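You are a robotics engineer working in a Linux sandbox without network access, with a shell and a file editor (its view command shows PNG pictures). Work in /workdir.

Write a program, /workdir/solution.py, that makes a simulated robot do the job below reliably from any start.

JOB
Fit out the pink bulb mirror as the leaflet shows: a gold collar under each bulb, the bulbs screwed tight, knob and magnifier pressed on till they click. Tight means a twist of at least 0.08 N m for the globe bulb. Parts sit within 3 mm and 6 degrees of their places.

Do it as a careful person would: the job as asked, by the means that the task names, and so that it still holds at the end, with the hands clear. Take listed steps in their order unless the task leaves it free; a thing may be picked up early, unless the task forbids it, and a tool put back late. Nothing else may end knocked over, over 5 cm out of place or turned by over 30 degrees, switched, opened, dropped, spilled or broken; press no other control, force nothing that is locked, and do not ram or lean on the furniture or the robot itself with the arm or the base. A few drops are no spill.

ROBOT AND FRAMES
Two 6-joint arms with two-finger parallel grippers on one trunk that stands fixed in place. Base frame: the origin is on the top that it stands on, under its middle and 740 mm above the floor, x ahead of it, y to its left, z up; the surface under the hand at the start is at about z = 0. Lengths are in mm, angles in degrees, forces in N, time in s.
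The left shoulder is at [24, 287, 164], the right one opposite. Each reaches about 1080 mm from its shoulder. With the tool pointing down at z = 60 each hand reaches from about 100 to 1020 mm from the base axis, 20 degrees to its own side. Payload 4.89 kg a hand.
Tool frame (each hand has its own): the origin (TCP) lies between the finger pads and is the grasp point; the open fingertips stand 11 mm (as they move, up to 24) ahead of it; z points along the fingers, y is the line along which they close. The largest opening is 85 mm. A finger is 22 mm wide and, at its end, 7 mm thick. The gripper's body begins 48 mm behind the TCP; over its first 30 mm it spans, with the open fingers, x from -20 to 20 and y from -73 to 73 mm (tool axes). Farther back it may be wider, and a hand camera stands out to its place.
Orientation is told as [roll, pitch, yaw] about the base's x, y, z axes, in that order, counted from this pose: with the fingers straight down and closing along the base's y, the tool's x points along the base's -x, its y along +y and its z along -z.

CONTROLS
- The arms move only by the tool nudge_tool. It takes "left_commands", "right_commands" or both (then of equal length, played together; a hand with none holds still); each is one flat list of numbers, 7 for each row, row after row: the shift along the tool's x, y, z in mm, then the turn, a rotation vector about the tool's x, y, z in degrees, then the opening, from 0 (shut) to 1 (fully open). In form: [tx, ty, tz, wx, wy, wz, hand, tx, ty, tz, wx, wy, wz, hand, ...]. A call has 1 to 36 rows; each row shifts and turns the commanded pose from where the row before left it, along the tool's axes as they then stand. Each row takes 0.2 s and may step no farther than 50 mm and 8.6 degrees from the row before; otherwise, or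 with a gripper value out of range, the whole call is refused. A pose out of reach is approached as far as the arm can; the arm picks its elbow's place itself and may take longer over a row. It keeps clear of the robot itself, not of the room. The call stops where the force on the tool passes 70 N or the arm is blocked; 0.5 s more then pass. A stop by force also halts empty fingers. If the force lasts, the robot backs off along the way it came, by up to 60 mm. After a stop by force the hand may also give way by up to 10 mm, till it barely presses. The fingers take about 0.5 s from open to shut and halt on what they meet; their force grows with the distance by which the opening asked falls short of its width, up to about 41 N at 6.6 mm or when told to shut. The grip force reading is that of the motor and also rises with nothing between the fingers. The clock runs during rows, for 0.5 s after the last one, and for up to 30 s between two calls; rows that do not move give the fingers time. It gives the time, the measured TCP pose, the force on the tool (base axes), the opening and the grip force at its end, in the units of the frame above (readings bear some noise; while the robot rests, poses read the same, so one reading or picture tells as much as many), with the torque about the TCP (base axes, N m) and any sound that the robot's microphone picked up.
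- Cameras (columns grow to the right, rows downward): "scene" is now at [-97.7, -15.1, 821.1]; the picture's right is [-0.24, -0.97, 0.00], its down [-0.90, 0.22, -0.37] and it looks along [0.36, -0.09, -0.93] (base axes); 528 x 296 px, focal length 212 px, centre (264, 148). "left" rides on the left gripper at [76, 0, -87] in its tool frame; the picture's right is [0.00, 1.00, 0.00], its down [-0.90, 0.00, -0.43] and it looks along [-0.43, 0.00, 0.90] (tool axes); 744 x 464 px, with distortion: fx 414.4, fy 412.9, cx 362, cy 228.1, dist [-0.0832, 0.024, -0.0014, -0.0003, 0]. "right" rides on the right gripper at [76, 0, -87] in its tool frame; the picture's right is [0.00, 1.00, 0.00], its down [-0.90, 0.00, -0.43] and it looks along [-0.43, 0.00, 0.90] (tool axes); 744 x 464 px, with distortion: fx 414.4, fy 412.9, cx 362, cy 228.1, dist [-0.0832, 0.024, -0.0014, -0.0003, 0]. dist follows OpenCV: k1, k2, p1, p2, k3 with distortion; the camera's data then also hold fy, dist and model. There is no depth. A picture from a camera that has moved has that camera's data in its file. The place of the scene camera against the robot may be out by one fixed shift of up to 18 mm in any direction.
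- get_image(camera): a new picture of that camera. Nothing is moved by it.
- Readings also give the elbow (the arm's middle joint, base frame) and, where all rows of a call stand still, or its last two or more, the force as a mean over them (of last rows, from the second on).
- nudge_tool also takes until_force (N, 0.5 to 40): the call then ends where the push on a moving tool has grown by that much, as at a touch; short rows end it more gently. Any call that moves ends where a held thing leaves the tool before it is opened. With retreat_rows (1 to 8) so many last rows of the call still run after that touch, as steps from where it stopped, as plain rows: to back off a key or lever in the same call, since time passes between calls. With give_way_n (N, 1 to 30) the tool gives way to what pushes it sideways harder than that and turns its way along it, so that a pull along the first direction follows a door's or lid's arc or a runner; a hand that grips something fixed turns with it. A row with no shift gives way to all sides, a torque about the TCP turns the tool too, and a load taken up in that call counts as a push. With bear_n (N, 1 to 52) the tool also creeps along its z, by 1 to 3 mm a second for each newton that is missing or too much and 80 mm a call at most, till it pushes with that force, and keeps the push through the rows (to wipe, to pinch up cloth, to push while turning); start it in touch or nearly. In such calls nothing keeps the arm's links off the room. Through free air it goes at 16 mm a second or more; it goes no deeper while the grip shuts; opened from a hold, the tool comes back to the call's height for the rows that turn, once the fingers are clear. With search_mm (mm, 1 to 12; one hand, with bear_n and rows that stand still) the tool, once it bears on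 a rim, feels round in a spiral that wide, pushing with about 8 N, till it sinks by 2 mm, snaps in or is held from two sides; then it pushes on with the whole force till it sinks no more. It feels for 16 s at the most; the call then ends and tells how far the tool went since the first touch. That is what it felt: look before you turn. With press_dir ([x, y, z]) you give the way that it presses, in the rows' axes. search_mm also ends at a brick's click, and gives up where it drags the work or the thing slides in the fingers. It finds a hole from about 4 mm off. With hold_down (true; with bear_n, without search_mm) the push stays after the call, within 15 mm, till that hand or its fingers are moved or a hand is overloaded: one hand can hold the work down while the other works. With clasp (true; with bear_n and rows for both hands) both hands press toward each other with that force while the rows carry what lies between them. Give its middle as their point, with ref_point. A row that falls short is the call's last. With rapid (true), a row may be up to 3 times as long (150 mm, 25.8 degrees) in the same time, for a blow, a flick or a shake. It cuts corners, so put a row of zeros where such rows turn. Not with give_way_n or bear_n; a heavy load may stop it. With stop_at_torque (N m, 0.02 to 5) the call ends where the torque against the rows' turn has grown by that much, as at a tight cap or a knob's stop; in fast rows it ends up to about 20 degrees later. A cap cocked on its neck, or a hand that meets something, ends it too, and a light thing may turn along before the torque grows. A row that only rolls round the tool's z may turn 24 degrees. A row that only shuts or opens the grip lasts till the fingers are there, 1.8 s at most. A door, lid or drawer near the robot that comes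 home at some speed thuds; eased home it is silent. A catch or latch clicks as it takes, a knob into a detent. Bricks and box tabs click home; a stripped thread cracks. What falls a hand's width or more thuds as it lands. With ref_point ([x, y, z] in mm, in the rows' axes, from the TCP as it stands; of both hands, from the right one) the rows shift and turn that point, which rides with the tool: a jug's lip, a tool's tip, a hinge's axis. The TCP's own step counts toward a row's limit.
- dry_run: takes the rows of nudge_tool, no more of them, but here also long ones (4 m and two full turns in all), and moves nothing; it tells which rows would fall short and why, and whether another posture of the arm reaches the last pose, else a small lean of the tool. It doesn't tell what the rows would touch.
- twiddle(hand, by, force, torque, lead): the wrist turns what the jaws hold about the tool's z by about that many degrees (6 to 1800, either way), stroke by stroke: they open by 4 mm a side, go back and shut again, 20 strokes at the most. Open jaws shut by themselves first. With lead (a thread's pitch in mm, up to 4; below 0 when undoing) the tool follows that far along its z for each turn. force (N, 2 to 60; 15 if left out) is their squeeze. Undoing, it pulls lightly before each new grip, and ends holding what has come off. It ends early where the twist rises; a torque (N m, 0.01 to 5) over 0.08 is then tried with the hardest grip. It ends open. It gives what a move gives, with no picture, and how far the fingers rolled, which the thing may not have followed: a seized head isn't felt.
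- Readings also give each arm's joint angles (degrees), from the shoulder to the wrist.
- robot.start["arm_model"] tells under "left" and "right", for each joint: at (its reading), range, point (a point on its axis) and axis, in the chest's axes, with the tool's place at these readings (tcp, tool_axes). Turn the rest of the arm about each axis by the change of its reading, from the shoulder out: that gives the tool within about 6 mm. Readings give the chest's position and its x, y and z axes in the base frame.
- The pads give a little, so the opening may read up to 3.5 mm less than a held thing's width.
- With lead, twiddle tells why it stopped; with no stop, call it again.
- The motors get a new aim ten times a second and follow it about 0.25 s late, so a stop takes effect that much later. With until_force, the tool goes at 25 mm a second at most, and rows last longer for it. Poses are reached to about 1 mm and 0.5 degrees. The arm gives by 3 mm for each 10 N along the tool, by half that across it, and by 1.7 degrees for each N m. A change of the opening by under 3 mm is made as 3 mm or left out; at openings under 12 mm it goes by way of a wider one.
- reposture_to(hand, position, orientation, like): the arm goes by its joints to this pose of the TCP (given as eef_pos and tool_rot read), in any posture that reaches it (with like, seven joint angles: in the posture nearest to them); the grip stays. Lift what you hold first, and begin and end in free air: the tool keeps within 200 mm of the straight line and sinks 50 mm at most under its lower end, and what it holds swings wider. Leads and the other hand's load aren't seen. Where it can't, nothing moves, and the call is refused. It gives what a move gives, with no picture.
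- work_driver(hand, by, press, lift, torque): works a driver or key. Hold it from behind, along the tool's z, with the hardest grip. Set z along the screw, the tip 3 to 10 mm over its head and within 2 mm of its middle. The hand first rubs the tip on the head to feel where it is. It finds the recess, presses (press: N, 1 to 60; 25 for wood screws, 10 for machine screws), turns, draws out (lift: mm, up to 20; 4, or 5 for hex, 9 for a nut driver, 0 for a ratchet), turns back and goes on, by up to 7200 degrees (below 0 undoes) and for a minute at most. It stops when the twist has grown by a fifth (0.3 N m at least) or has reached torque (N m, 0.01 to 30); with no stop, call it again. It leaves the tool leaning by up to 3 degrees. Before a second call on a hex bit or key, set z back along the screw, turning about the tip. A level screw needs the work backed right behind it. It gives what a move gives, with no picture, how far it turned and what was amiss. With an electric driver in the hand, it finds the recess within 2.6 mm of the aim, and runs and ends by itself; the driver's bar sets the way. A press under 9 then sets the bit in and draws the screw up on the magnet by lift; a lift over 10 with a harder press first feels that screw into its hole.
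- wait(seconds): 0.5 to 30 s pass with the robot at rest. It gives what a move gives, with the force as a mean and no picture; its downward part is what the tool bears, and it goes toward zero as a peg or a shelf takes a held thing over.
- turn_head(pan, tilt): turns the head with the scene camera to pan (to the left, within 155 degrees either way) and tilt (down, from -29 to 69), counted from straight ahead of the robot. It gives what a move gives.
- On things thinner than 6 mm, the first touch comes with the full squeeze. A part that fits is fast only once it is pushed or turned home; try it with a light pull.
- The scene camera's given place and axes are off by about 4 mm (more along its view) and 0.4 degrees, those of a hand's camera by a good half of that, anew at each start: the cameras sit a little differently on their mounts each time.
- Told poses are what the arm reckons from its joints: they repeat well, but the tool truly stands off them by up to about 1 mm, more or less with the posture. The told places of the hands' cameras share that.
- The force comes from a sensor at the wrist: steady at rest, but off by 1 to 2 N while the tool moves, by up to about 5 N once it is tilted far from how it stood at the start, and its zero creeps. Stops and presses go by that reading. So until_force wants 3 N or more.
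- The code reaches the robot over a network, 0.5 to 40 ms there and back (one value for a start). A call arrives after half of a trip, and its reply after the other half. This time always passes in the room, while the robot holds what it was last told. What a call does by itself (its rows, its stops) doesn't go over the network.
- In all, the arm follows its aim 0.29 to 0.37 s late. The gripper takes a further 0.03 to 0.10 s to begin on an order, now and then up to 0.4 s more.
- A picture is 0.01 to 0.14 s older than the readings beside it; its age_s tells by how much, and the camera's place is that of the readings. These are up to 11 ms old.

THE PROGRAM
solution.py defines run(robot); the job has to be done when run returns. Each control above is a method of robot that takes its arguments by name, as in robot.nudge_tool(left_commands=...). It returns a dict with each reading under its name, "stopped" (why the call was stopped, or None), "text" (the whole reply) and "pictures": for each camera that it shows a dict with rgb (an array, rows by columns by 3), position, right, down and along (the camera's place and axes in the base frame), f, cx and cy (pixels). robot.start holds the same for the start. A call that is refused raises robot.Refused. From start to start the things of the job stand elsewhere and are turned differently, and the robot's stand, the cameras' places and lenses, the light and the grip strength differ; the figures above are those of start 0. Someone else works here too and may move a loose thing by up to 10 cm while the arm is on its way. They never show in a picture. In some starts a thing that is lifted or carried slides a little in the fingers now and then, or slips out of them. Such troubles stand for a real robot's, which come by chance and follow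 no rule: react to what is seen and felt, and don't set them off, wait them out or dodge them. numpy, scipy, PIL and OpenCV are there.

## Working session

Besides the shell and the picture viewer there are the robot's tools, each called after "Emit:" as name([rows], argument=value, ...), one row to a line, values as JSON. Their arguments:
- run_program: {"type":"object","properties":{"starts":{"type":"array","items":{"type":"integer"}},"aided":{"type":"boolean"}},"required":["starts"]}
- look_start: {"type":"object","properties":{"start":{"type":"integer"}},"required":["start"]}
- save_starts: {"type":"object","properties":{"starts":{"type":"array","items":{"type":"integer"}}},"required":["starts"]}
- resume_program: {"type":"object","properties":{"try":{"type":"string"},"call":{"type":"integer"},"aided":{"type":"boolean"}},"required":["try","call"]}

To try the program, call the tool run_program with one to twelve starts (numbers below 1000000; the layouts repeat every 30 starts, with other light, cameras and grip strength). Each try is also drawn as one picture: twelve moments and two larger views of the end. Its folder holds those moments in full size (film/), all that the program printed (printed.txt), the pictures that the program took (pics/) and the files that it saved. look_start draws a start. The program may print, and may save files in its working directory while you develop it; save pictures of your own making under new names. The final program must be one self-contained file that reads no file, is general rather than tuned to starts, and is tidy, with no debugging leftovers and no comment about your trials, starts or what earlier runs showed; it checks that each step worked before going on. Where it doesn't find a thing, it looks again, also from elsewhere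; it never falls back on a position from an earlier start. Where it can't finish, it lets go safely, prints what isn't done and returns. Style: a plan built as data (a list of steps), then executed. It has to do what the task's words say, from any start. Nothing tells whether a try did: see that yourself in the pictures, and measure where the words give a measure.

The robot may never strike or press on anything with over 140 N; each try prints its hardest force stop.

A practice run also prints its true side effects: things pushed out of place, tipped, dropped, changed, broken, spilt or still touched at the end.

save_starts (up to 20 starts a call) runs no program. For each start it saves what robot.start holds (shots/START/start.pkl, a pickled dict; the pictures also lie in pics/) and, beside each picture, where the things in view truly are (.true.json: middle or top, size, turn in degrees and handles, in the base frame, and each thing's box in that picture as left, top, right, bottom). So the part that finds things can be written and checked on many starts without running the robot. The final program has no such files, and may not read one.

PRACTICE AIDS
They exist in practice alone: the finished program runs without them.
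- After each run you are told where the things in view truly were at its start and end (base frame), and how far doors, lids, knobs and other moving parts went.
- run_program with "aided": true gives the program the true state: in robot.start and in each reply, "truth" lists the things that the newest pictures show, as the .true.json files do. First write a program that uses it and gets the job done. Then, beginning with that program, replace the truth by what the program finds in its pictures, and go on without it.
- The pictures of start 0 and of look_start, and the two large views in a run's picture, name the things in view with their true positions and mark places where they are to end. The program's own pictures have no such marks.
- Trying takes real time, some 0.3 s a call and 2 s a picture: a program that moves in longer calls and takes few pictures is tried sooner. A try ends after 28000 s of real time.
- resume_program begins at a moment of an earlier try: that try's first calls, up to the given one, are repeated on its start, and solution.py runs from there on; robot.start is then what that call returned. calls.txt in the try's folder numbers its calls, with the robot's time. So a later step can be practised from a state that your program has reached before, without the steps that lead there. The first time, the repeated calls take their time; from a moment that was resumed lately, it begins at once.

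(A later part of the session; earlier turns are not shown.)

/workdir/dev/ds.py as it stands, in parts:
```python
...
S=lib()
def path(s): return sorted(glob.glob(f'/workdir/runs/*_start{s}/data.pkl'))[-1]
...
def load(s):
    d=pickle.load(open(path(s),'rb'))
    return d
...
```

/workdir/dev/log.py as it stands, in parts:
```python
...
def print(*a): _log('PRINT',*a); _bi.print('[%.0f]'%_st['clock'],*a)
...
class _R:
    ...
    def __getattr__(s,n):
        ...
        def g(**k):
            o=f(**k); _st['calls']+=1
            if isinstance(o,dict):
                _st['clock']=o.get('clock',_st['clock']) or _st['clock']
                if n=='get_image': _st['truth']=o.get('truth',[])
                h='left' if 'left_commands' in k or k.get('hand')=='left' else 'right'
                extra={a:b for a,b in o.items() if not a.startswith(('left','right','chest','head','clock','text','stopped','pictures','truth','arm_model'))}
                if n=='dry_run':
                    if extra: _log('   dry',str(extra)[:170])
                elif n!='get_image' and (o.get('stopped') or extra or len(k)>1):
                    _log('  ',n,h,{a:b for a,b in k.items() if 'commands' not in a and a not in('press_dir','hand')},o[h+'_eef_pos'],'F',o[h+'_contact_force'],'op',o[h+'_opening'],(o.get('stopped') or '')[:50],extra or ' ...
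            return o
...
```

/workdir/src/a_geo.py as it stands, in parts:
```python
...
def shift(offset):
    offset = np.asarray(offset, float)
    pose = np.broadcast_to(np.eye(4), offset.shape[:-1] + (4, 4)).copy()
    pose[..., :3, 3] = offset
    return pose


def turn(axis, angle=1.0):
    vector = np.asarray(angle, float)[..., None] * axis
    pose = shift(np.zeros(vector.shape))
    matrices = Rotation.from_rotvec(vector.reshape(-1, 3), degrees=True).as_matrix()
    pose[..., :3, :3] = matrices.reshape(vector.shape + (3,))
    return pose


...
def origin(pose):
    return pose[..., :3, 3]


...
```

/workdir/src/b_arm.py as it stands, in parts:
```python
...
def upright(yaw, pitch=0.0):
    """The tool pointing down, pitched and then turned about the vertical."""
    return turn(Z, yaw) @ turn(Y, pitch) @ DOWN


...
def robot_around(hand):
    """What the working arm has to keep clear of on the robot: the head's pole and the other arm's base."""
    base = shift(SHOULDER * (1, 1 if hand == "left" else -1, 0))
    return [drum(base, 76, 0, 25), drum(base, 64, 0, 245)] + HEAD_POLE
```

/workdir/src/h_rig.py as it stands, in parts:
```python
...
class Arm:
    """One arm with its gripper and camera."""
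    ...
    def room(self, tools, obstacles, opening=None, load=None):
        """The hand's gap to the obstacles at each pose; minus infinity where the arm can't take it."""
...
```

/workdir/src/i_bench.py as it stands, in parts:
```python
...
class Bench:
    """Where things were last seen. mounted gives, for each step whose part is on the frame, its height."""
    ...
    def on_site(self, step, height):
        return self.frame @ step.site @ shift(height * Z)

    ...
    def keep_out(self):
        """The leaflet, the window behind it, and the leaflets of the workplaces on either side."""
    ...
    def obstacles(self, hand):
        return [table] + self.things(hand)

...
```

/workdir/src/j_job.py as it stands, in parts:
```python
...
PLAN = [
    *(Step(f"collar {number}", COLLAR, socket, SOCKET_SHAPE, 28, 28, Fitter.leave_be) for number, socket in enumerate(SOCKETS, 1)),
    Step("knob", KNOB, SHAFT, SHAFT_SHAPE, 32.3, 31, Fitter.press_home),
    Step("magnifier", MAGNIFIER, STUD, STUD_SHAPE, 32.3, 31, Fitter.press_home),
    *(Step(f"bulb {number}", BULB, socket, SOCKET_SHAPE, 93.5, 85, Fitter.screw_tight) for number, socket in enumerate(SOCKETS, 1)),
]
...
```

Emit:
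run_program(starts=[0,12], aided=true)

```text
start 0: the program ran to its end; ended at 452 s after 319 calls; force stops 0; side effects: none; picture: runs/014_start0/film.png
truly, at the start (base frame, mm): mirror frame middle [280.0, -25.0, 26.0], turned -90.0 degrees; bulb collar middle [247.0, 295.0, 7.0], turned -74.0 degrees; bulb collar middle [133.0, 314.0, 7.0], turned 39.0 degrees; bulb collar middle [497.0, 220.0, 7.0], turned 104.0 degrees; bulb collar middle [87.0, 147.0, 7.0], turned -29.0 degrees; bulb collar middle [243.0, 187.0, 7.0], turned -36.0 degrees; globe bulb middle [87.0, -187.0, 17.0], turned 41.0 degrees; globe bulb middle [267.0, -320.0, 17.0], turned -162.0 degrees; globe bulb middle [324.0, -225.0, 17.0], turned -35.0 degrees; globe bulb middle [322.0, -399.0, 17.0], turned 40.0 degrees; dimmer knob middle [330.0, 266.0, 10.0], turned 37.0 degrees; round magnifier middle [399.0, 226.0, 7.0], turned -79.0 degrees; mirror leaflet middle [562.0, -48.0, 133.0], turned -90.0 degrees; bulb rack middle [305.0, -270.0, 15.0], turned -90.0 degrees; grommet cover middle [367.0, 425.0, 7.0], turned -90.0 degrees
truly, at the end (base frame, mm): mirror frame middle [280.0, -25.0, 26.0], turned -90.0 degrees; bulb collar middle [382.0, -25.0, 35.0], turned -165.0 degrees; bulb collar middle [236.0, 93.0, 35.0], turned 39.0 degrees; bulb collar middle [341.0, 93.0, 35.0], turned 84.0 degrees; bulb collar middle [235.0, -143.0, 35.0], turned -49.0 degrees; bulb collar middle [340.0, -143.0, 35.0], turned -106.0 degrees; globe bulb middle [227.0, -411.0, 17.0], turned -13.0 degrees; globe bulb middle [87.0, -187.0, 17.0], turned 41.0 degrees; globe bulb middle [267.0, -320.0, 17.0], turned -162.0 degrees; globe bulb middle [324.0, -225.0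, 17.0], turned -35.0 degrees; globe bulb middle [322.0, -399.0, 17.0], turned 40.0 degrees; dimmer knob middle [176.0, -87.0, 41.0], turned -13.0 degrees; round magnifier middle [399.0, 226.0, 7.0], turned -79.0 degrees; bulb rack middle [305.0, -270.0, 15.0], turned -90.0 degrees; mirror leaflet middle [562.0, -48.0, 133.0], turned -90.0 degrees
[324] knob: the right hand ended 16 mm off its way (no stop)
[342] knob: the right hand ended 15 mm off its way (no stop)
[358] knob: the right hand ended 15 mm off its way (no stop)
[374] knob: the right hand ended 16 mm off its way (no stop)
[391] knob: the right hand ended 15 mm off its way (no stop)
[408] knob: the right hand ended 15 mm off its way (no stop)
[424] knob: the right hand ended 15 mm off its way (no stop)
[443] knob: the right hand ended 15 mm off its way (no stop)
[447] knob: given up
[452] Not done: knob, magnifier, bulb 1, bulb 2, bulb 3, bulb 4, bulb 5

start 12: the program ran to its end; ended at 271 s after 178 calls; force stops 1, the hardest at 70 N; side effects: none; picture: runs/014_start12/film.png
truly, at the start (base frame, mm): mirror frame middle [219.0, -50.0, 26.0], turned 176.0 degrees; bulb collar middle [347.0, 223.0, 7.0], turned -83.0 degrees; bulb collar middle [430.0, 185.0, 7.0], turned 138.0 degrees; bulb collar middle [272.0, 248.0, 7.0], turned -118.0 degrees; bulb collar middle [326.0, 342.0, 7.0], turned -90.0 degrees; bulb collar middle [412.0, 340.0, 7.0], turned 100.0 degrees; globe bulb middle [189.0, -270.0, 46.0], turned -90.0 degrees; globe bulb middle [346.0, -381.0, 17.0], turned 7.0 degrees; globe bulb middle [305.0, -270.0, 46.0], turned -90.0 degrees; globe bulb middle [467.0, -292.0, 17.0], turned -82.0 degrees; dimmer knob middle [203.0, 268.0, 10.0], turned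 -139.0 degrees; round magnifier middle [521.0, 300.0, 7.0], turned 110.0 degrees; mirror leaflet middle [574.0, -25.0, 133.0], turned -90.0 degrees; grommet cover middle [367.0, 425.0, 7.0], turned -90.0 degrees; nylon roller middle [302.0, 390.0, 4.0], turned -90.0 degrees; bulb rack middle [305.0, -270.0, 15.0], turned -90.0 degrees
truly, at the end (base frame, mm): mirror frame middle [218.0, -48.0, 26.0], turned 175.0 degrees; bulb collar middle [331.0, -118.0, 35.0], turned -141.0 degrees; bulb collar middle [430.0, 185.0, 7.0], turned 138.0 degrees; bulb collar middle [320.0, 225.0, 7.0], turned 19.0 degrees; bulb collar middle [210.0, -149.0, 35.0], turned 153.0 degrees; bulb collar middle [95.0, -98.0, 35.0], turned 26.0 degrees; globe bulb middle [189.0, -270.0, 46.0], turned -90.0 degrees; globe bulb middle [346.0, -381.0, 17.0], turned 7.0 degrees; globe bulb middle [305.0, -270.0, 46.0], turned -90.0 degrees; globe bulb middle [467.0, -292.0, 17.0], turned -82.0 degrees; globe bulb middle [77.0, -283.0, 17.0], turned 46.0 degrees; dimmer knob middle [203.0, 268.0, 10.0], turned -139.0 degrees; round magnifier middle [521.0, 300.0, 7.0], turned 110.0 degrees; nylon roller middle [302.0, 390.0, 4.0], turned -90.0 degrees; grommet cover middle [367.0, 425.0, 7.0], turned -90.0 degrees; mirror leaflet middle [574.0, -25.0, 133.0], turned -90.0 degrees
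[250] collar 4: the left hand finds no clear way
[251] collar 4: the left hand finds no clear way
[252] collar 4: the left hand finds no clear way
[253] collar 4: the left hand finds no clear way
[254] collar 4: the left hand finds no clear way
[255] collar 4: the left hand finds no clear way
[256] collar 4: the left hand finds no clear way
[258] collar 4: the left hand finds no clear way
[259] collar 4: given up
[271] Not done: collar 4, collar 5, knob, magnifier, bulb 1, bulb 2, bulb 3, bulb 4, bulb 5
```

```bash
cd /workdir; cut -c1-230 runs/014_start0/log.txt | sed -n '1,48p'; echo ...; cut -c1-230 runs/014_start0/log.txt | grep -n -A32 "choose knob" | sed -n '1,42p'
```

```text
[   4   12.2 p0] get_bearings
[   5   12.2 p0]    dry {'every row is in reach': ''}
[   8   14.8 p1]    dry {'every row is in reach': ''}
[  11   17.4 p2]    dry {'every row is in reach': ''}
[  14   20.2 p3]    dry {'every row is in reach': ''}
[  17   24.6 p4]    dry {'every row is in reach': ''}
[  20   27.3 p5]    dry {'every row is in reach': ''}
[  23   29.5 p6]    dry {'every row is in reach': ''}
[  25   32.3 p7] calibrate
[  26   32.3 p7]    dry {'every row is in reach': ''}
[  29   48.2 p8]    dry {'every row is in reach': ''}
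[  32   51.9 p9]    dry {'every row is in reach': ''}
[  35   55.5 p10]    dry {'every row is in reach': ''}
[  38   57.9 p11]    dry {'every row is in reach': ''}
[  41   61.6 p12]    dry {'every row is in reach': ''}
[  43   65.2 p13]  -> calibrate  [1.7 2.4 3.4] [ 0.1 -0.  -0.1] cpu 1.8
[  43   65.2 p13]  -> get_bearings  (bulb@[ 282. -324.   22.]/0.86 collar@[247. 295.   8.]/0.84 collar@[497. 220.   8.]/0.83 bulb@[ 309. -220.   22.]/0.83 collar@[ 87. 147.   8.]/0.82 bulb@[ 211. -416.   22.]/0.81 collar@[243. 187
[  43   65.2 p13] choose collar None
[  43   65.2 p13]  -> choose (collar@[247. 295.   8.]/0.84 left (by_the_rim 7 4))  cpu 0.1
[  43   65.2 p13] use left
[  43   65.2 p13] inspect collar@[247. 295.   8.]/0.84
[  44   65.2 p13]    dry {'every row is in reach': ''}
[  47   85.3 p14]    dry {'every row is in reach': ''}
[  49   88.9 p15]  -> inspect collar@[247. 294.   8.]/0.85 err [-0.  -0.8  0. ] tilt 0/0 cpu 0.8
[  49   88.9 p15] choose collar collar@[247. 294.   8.]/0.85
[  49   88.9 p15]  -> choose (collar@[247. 294.   8.]/0.85 left (by_the_rim 7 4))  cpu 0.1
[  49   88.9 p15] take collar@[247. 294.   8.]/0.85 (by_the_rim 7 4)
[  51   91.2 p15]    dry {'every row is in reach': ''}
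[  55   96.2 p16]    nudge_tool left {'until_force': 5} [246.9, 289.4, 26.4] F [-0.5, 0.3, 0.1] op 58.5  
[  57   99.3 p16]  -> take  op 42.5 axis [ 2.1  0.1 -9.8] cpu 0.3
[  57   99.3 p16] set_on collar 1
[  58   99.3 p16]    dry {'every row is in reach': ''}
[  60  103.1 p17]      refit part [ 0.8 -0.5  0.1] s 0.81 n 108
[  60  103.1 p17]    held [ 0.   0.6 26.9] moved [0.8 0.5 0.1] 0.3 deg s 0.81 err [ 0.4 -0.6  0.1] tilt 0/0
[  60  103.1 p17]      refit FRAME [ 0.3 -0.1  0. ] s 0.90 n 276
[  63  106.8 p17]    nudge_tool left {'until_force': 5} [376.6, -25.1, 75.0] F [-0.1, -0.4, 0.7] op 42.5 stopped in row 1 (left hand): the force on the too 
[  64  113.0 p17]    nudge_tool left {'bear_n': 10, 'search_mm': 5} [375.7, -24.8, 54.4] F [0.6, -0.3, 1.2] op 42.5 stopped in row 12 (left hand): it sank and bears a {'the left tool went since the first touch': [-1.0, 0.4, 0.1]}
[  68  116.9 p17]    dry {'every row is in reach': ''}
[  70  118.5 p18] confirm collar 1 v18 (25.5 30.5)
[  70  118.5 p18]      refit FRAME [ 0.2 -0.   0. ] s 0.92 n 311
[  70  118.5 p18]      refit part [-0.8 -0.  -0.1] s 0.92 n 144
[  70  118.5 p18]  -> confirm  h 27.9 err [ 0.6 -0.4 -0.1] tilt 0/0 cpu 0.1
[  70  118.5 p18] choose collar None
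[  70  118.5 p18]  -> choose (collar@[243. 187.   8.]/0.84 left (by_the_rim 7 4))  cpu 0.3
[  70  118.5 p18] use left
[  70  118.5 p18] inspect collar@[243. 187.   8.]/0.84
[  71  118.5 p18]    dry {'every row is in reach': ''}
[  74  121.5 p19]    dry {'every row is in reach': ''}
...
148:[ 198  282.6 p44] choose knob None
149-[ 198  282.6 p44]  -> choose (knob@[330. 265.  17.]/0.78 right (by_the_rim 7 4))  cpu 0.4
150-[ 198  282.6 p44] use right
151-[ 198  282.6 p44] inspect knob@[330. 265.  17.]/0.78
152-[ 199  282.6 p44]    dry {'every row is in reach': ''}
153-[ 202  285.3 p45]    dry {'every row is in reach': ''}
154-[ 204  288.9 p46]  -> inspect knob@[331. 266.  17.]/0.78 err [ 1.  -0.4 -0.2] tilt 0/0 cpu 0.8
155:[ 204  288.9 p46] choose knob knob@[331. 266.  17.]/0.78
156-[ 204  288.9 p46]  -> choose (knob@[331. 266.  17.]/0.78 right (by_the_rim 7 4))  cpu 0.4
157-[ 204  288.9 p46] take knob@[331. 266.  17.]/0.78 (by_the_rim 7 4)
158-[ 206  291.6 p46]    dry {'every row is in reach': ''}
159-[ 210  296.3 p47]    nudge_tool right {'until_force': 5} [331.0, 265.3, 25.9] F [-0.1, -0.6, 0.7] op 42.2  
160-[ 212  298.7 p47]  -> take  op 27.8 axis [ -0.   0. -10.] cpu 0.6
161-[ 212  298.7 p47] set_on knob
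162-[ 213  298.7 p47]    dry {'every row is in reach': ''}
163-[ 215  302.1 p48]      refit part [-0.5 -0.4 -0.1] s 0.77 n 34
164-[ 215  302.1 p48]    held [-0.   0.2 26. ] moved [-0.4  0.5  0.1] 0.1 deg s 0.77 err [ 1.2 -0.3  0.2] tilt 0/0
165-[ 215  302.1 p48]      refit FRAME [ 0.2 -0.4  0. ] s 0.82 n 94
166-[ 219  307.2 p48]    nudge_tool right {'until_force': 5} [176.9, -87.2, 57.0] F [-2.0, -1.7, -0.8] op 27.8 stopped in row 2 (right hand): the force on the to {'heard': 'snap'}
167-[ 223  311.3 p48]    dry {'every row is in reach': ''}
168-[ 225  312.7 p49] confirm knob v49 (28 35.3)
169-[ 225  312.7 p49]      refit FRAME [ 0.1 -0.1  0. ] s 0.87 n 154
170-[ 225  312.7 p49]      refit part [-0.2  0.1 -1.3] s 0.89 n 96
171-[ 225  312.7 p49]  -> confirm  h 31.0 err [ 1.3 -0.3 -0.3] tilt 0/0 cpu 0.1
172-[ 229  320.0 p49]    nudge_tool right {'bear_n': 32} [177.3, -87.4, 74.0] F [-5.0, -6.3, 30.4] op 0.0  
173-[ 230  323.1 p49]    nudge_tool right {'bear_n': 45} [177.3, -87.3, 73.9] F [-7.5, -9.3, 44.8] op 0.0  
174-[ 231  324.2 p49] PRINT knob: the right hand ended 16 mm off its way (no stop)
175-[ 231  324.2 p49] back_off
176-[ 234  328.3 p49]  -> back_off False  cpu 0.0
177-[ 235  328.3 p49]    dry {'every row is in reach': ''}
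178-[ 237  329.7 p50] confirm knob v50 (28 35.3)
179-[ 237  329.7 p50]      refit FRAME [-0.2  0.1  0. ] s 0.83 n 148
180-[ 237  329.7 p50]      refit part [-0.2  0.1  0.2] s 0.89 n 95
181-[ 237  329.7 p50]  -> confirm  h 31.2 err [ 1.  -0.2 -0.1] tilt 0/0 cpu 0.0
182-[ 242  338.1 p50]    nudge_tool right {'bear_n': 32} [177.3, -87.3, 73.9] F [-5.6, -7.3, 33.3] op 0.0  
183-[ 243  341.2 p50]    nudge_tool right {'bear_n': 45} [177.4, -87.2, 73.8] F [-7.3, -9.7, 45.0] op 0.0  
184-[ 244  342.3 p50] PRINT knob: the right hand ended 15 mm off its way (no stop)
185-[ 244  342.3 p50] back_off
186-[ 247  346.4 p50]  -> back_off False  cpu 0.0
187-[ 248  346.4 p50]    dry {'every row is in reach': ''}
```

```bash
cd /workdir && cut -c1-210 runs/014_start12/log.txt | grep -v -E "choose|refit" | grep -B28 -m1 -A3 "PRINT"
```

```text
[ 139  222.1 p31]  -> take  op 42.4 axis [  0.   0. -10.] cpu 0.5
[ 139  222.1 p31] set_on collar 4
[ 140  222.1 p31]    dry {'every row is in reach': ''}
[ 142  226.1 p32]    held [-0.2  0.4 16.5] moved [-0.5  0.4 -8.1] 1.0 deg s 0.87 err [ 0.4 -0.1 -1. ] tilt 1/0
[ 142  226.1 p32] set_on collar 4
[ 142  226.1 p32] lay_down
[ 143  226.1 p32]    dry {'every row is in reach': ''}
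[ 145  231.2 p32]    nudge_tool left {'until_force': 5} [320.2, 225.7, 22.8] F [0.4, 0.6, 0.0] op 42.4 stopped in row 1 (left hand): the force on the too {'stops so far': '1, the hardest at 70 N'}
[ 146  232.4 p32]    nudge_tool left {} [320.2, 225.6, 22.5] F [0.3, 0.6, 0.2] op 54.4  {'stops so far': '1, the hardest at 70 N'}
[ 147  233.4 p32]    nudge_tool left {} [320.1, 225.4, 67.7] F [-0.1, 0.4, 0.0] op 54.4  {'stops so far': '1, the hardest at 70 N'}
[ 148  234.6 p32]    nudge_tool left {} [320.2, 225.4, 67.6] F [-0.1, 0.5, -0.4] op 85.2  {'stops so far': '1, the hardest at 70 N'}
[ 148  234.6 p32] use left
[ 148  234.6 p32] inspect collar@[320. 226.  14.]/1.00
[ 149  234.6 p32]    dry {'every row is in reach': ''}
[ 150  236.7 p32]    nudge_tool left {} [303.5, 197.7, 152.4] F [-0.1, 0.7, -0.9] op 85.2  {'stops so far': '1, the hardest at 70 N'}
[ 152  236.7 p33]    dry {'every row is in reach': ''}
[ 153  240.3 p33]    nudge_tool left {} [329.7, 220.2, 108.1] F [0.3, 1.0, 0.1] op 85.2  {'stops so far': '1, the hardest at 70 N'}
[ 154  240.3 p34]  -> inspect collar@[318. 220.   8.]/0.84 err [-0.5  0.2  0. ] tilt 0/0 cpu 0.9
[ 154  240.3 p34] take collar@[318. 220.   8.]/0.84 (by_the_rim 7 4)
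[ 155  242.9 p34]    nudge_tool left {} [329.7, 220.2, 108.1] F [0.6, 1.0, 0.5] op 58.3  {'stops so far': '1, the hardest at 70 N'}
[ 156  242.9 p34]    dry {'every row is in reach': ''}
[ 157  244.3 p34]    nudge_tool left {} [317.2, 220.1, 64.4] F [0.5, 0.0, 0.3] op 58.3  {'stops so far': '1, the hardest at 70 N'}
[ 159  245.4 p35]    nudge_tool left {} [317.3, 220.1, 54.7] F [0.1, 0.3, 0.6] op 58.3  {'stops so far': '1, the hardest at 70 N'}
[ 160  247.5 p35]    nudge_tool left {'until_force': 5} [316.7, 220.2, 23.3] F [0.2, 0.5, 0.8] op 58.3  {'stops so far': '1, the hardest at 70 N'}
[ 161  248.7 p35]    nudge_tool left {} [316.7, 220.2, 23.4] F [0.0, 0.5, 0.8] op 43.2  {'stops so far': '1, the hardest at 70 N'}
[ 162  249.7 p35]    nudge_tool left {} [316.6, 220.2, 63.3] F [0.7, 1.2, -0.5] op 43.2  {'stops so far': '1, the hardest at 70 N'}
[ 162  249.7 p35]  -> take  op 43.2 axis [ -0.   0. -10.] cpu 0.6
[ 162  249.7 p35] set_on collar 4
[ 162  249.7 p35] PRINT collar 4: the left hand finds no clear way
[ 162  249.7 p35] back_off
[ 163  250.8 p35]    nudge_tool left {} [316.9, 220.0, 94.0] F [-0.2, 0.9, -0.3] op 43.2  {'stops so far': '1, the hardest at 70 N'}
[ 163  250.8 p35]  -> back_off False  cpu 0.0
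```

```bash
cd /workdir && sed -i "s/'text','stopped','pictures','truth','arm_model'))}/'text','stopped','pictures','truth','arm_model','stops so far','every row'))}/" dev/log.py && cut -c1-230 runs/014_start12/log.txt | grep -v -E "choose|every row" | grep -B22 -m1 -A6 "70 N"; grep -n -i -E "stop" runs/014_start12/calls.txt | head -5 | cut -c1-300
```

```text
[ 111  184.1 p26] set_on collar 3
[ 114  187.2 p27]      refit part [-0.4 -0.2 -0.6] s 0.80 n 101
[ 114  187.2 p27]    held [ 0.1  0.5 25.3] moved [-0.2  0.4  0.6] 0.1 deg s 0.80 err [-1.1 -0.  -1.1] tilt 0/0
[ 114  187.2 p27]      refit FRAME [-0.1  0.3  0. ] s 0.85 n 264
[ 118  191.8 p27]    nudge_tool left {'until_force': 5} [330.8, -118.2, 73.7] F [-0.2, 0.6, -0.4] op 43.6 stopped in row 1 (left hand): the force on the too 
[ 119  199.5 p27]    nudge_tool left {'bear_n': 10, 'search_mm': 5} [330.2, -117.3, 52.2] F [0.4, 0.2, 1.1] op 43.2 stopped in row 12 (left hand): it sank and bears a {'the left tool went since the first touch': [-0.4, 0.4, -15.6]
[ 125  204.9 p28] confirm collar 3 v28 (25.5 30.5)
[ 125  204.9 p28]      refit FRAME [-0.1 -0.2  0. ] s 0.73 n 144
[ 125  204.9 p28]      refit part [-0.  -0.2  0.1] s 0.89 n 139
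[ 125  204.9 p28]  -> confirm  h 28.1 err [-0.7 -0.   0.1] tilt 0/0 cpu 0.1
[ 125  204.9 p28] use left
[ 125  204.9 p28] inspect collar@[272. 248.   8.]/0.88
[ 131  212.4 p30]  -> inspect collar@[272. 248.   8.]/0.88 err [-0.1 -0.4  0. ] tilt 0/0 cpu 0.7
[ 131  212.4 p30] take collar@[272. 248.   8.]/0.88 (by_the_rim 7 4)
[ 137  219.2 p31]    nudge_tool left {'until_force': 5} [271.5, 247.4, 24.5] F [-0.1, 0.5, -0.1] op 58.3  
[ 139  222.1 p31]  -> take  op 42.4 axis [  0.   0. -10.] cpu 0.5
[ 139  222.1 p31] set_on collar 4
[ 142  226.1 p32]      refit part [0.4 0.5 8.1] s 0.87 n 101
[ 142  226.1 p32]    held [-0.2  0.4 16.5] moved [-0.5  0.4 -8.1] 1.0 deg s 0.87 err [ 0.4 -0.1 -1. ] tilt 1/0
[ 142  226.1 p32]      refit FRAME [0.  0.3 0. ] s 0.71 n 213
[ 142  226.1 p32] set_on collar 4
[ 142  226.1 p32] lay_down
[ 145  231.2 p32]    nudge_tool left {'until_force': 5} [320.2, 225.7, 22.8] F [0.4, 0.6, 0.0] op 42.4 stopped in row 1 (left hand): the force on the too {'stops so far': '1, the hardest at 70 N'}
[ 146  232.4 p32]    nudge_tool left {} [320.2, 225.6, 22.5] F [0.3, 0.6, 0.2] op 54.4  {'stops so far': '1, the hardest at 70 N'}
[ 147  233.4 p32]    nudge_tool left {} [320.1, 225.4, 67.7] F [-0.1, 0.4, 0.0] op 54.4  {'stops so far': '1, the hardest at 70 N'}
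[ 148  234.6 p32]    nudge_tool left {} [320.2, 225.4, 67.6] F [-0.1, 0.5, -0.4] op 85.2  {'stops so far': '1, the hardest at 70 N'}
[ 148  234.6 p32] use left
[ 148  234.6 p32] inspect collar@[320. 226.  14.]/1.00
[ 150  236.7 p32]    nudge_tool left {} [303.5, 197.7, 152.4] F [-0.1, 0.7, -0.9] op 85.2  {'stops so far': '1, the hardest at 70 N'}
```

View /workdir/runs/014_start12/film.png

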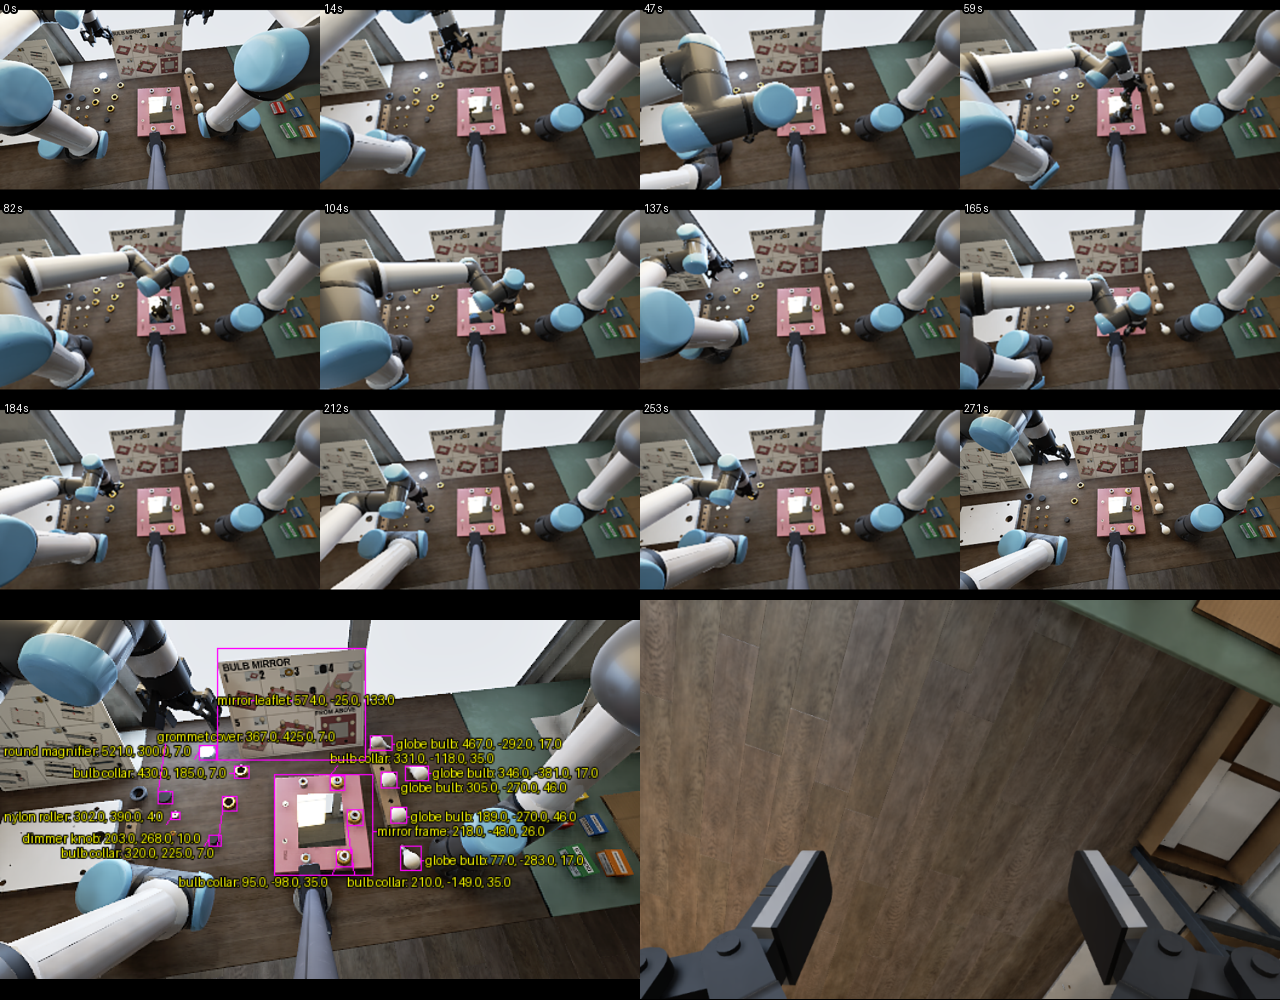

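```bash
cd /workdir && cat > /tmp/t.py <<'E'
import sys; sys.path.insert(0,'dev')
from ds import *
import json
A={h:S.Arm(type('R',(),{'start':{}}),h) for h in('left','right')}
for s in range(30):
    ts={}
    for f in glob.glob(f'shots/{s}/**/*.true.json',recursive=True):
        d=json.load(open(f)); d=d if isinstance(d,list) else d.get('things',d)
        for t in d: ts[t['name']]=t
    b=S.Bench(); P=lambda t:S.shift([*t['centre'][:2],0])@S.turn(S.Z,t['yaw'])
    b.frame=P(ts['mirror frame']); b.leaflet=P(ts['mirror leaflet'])@S.turn(S.Z,90)@S.shift((-96.5,0,0))
    out=''
    for st in S.PLAN[5:]:
        c=S.origin(b.on_site(st,0)); yaws=np.arange(0,360,5.)
        r=[]
        for h in A:
            if st.kind is S.BULB:
                g=A[h].room(S.shift(c+93*S.Z)@S.upright(yaws),b.obstacles(h)[:1]+S.robot_around(h)+b.keep_out(),53+8,S.NOTHING)
                best=max(k for k in range(0,40) if k==0 or max(min(np.roll(g,i)[:k]) for i in range(72))>3); r.append((best-1)*5)
            else:
                g=A[h].room(S.shift(c+72*S.Z)@S.upright(yaws),S.robot_around(h)+b.keep_out(),0,S.NOTHING); r.append(195 if g.max()>10 else round(float(max(g.max(),-99))))
        if min(r)<190: out+=' %s%s%s'%(st.name,c[:2].round(),r)
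    print(s,S.origin(b.frame)[:2],out)
E
OMP_NUM_THREADS=1 python3 /tmp/t.py
```

```text
0 [280. -25.] 
1 [310. -13.] 
2 [369. -91.] 
3 [304.  49.] 
4 [280. -25.] 
5 [250. -93.] 
6 [367.  28.] 
7 [335.  19.] 
8 [223.   2.]  bulb 2[100. -47.][105, 105] bulb 4[109.  57.][130, 130]
9 [330. -75.] 
10 [241.  34.]  bulb 2[113.  -0.][60, 60]
11 [364.  38.] 
12 [219. -50.]  bulb 4[104.   3.][40, 40]
13 [335. -33.] 
14 [239. -83.]  bulb 4[124. -32.][120, 120]
15 [284.  14.] 
16 [247. -70.] 
17 [343. -72.] 
18 [334.  17.] 
19 [330.  25.] 
20 [259.  -7.] 
21 [330.  75.] 
22 [254.   5.]  bulb 4[128.   3.][110, 110]
23 [330. -75.] 
24 [267.  16.] 
25 [300.  40.] 
26 [369.  -2.] 
27 [341.  19.] 
28 [330. -75.] 
29 [320. -55.] 
```

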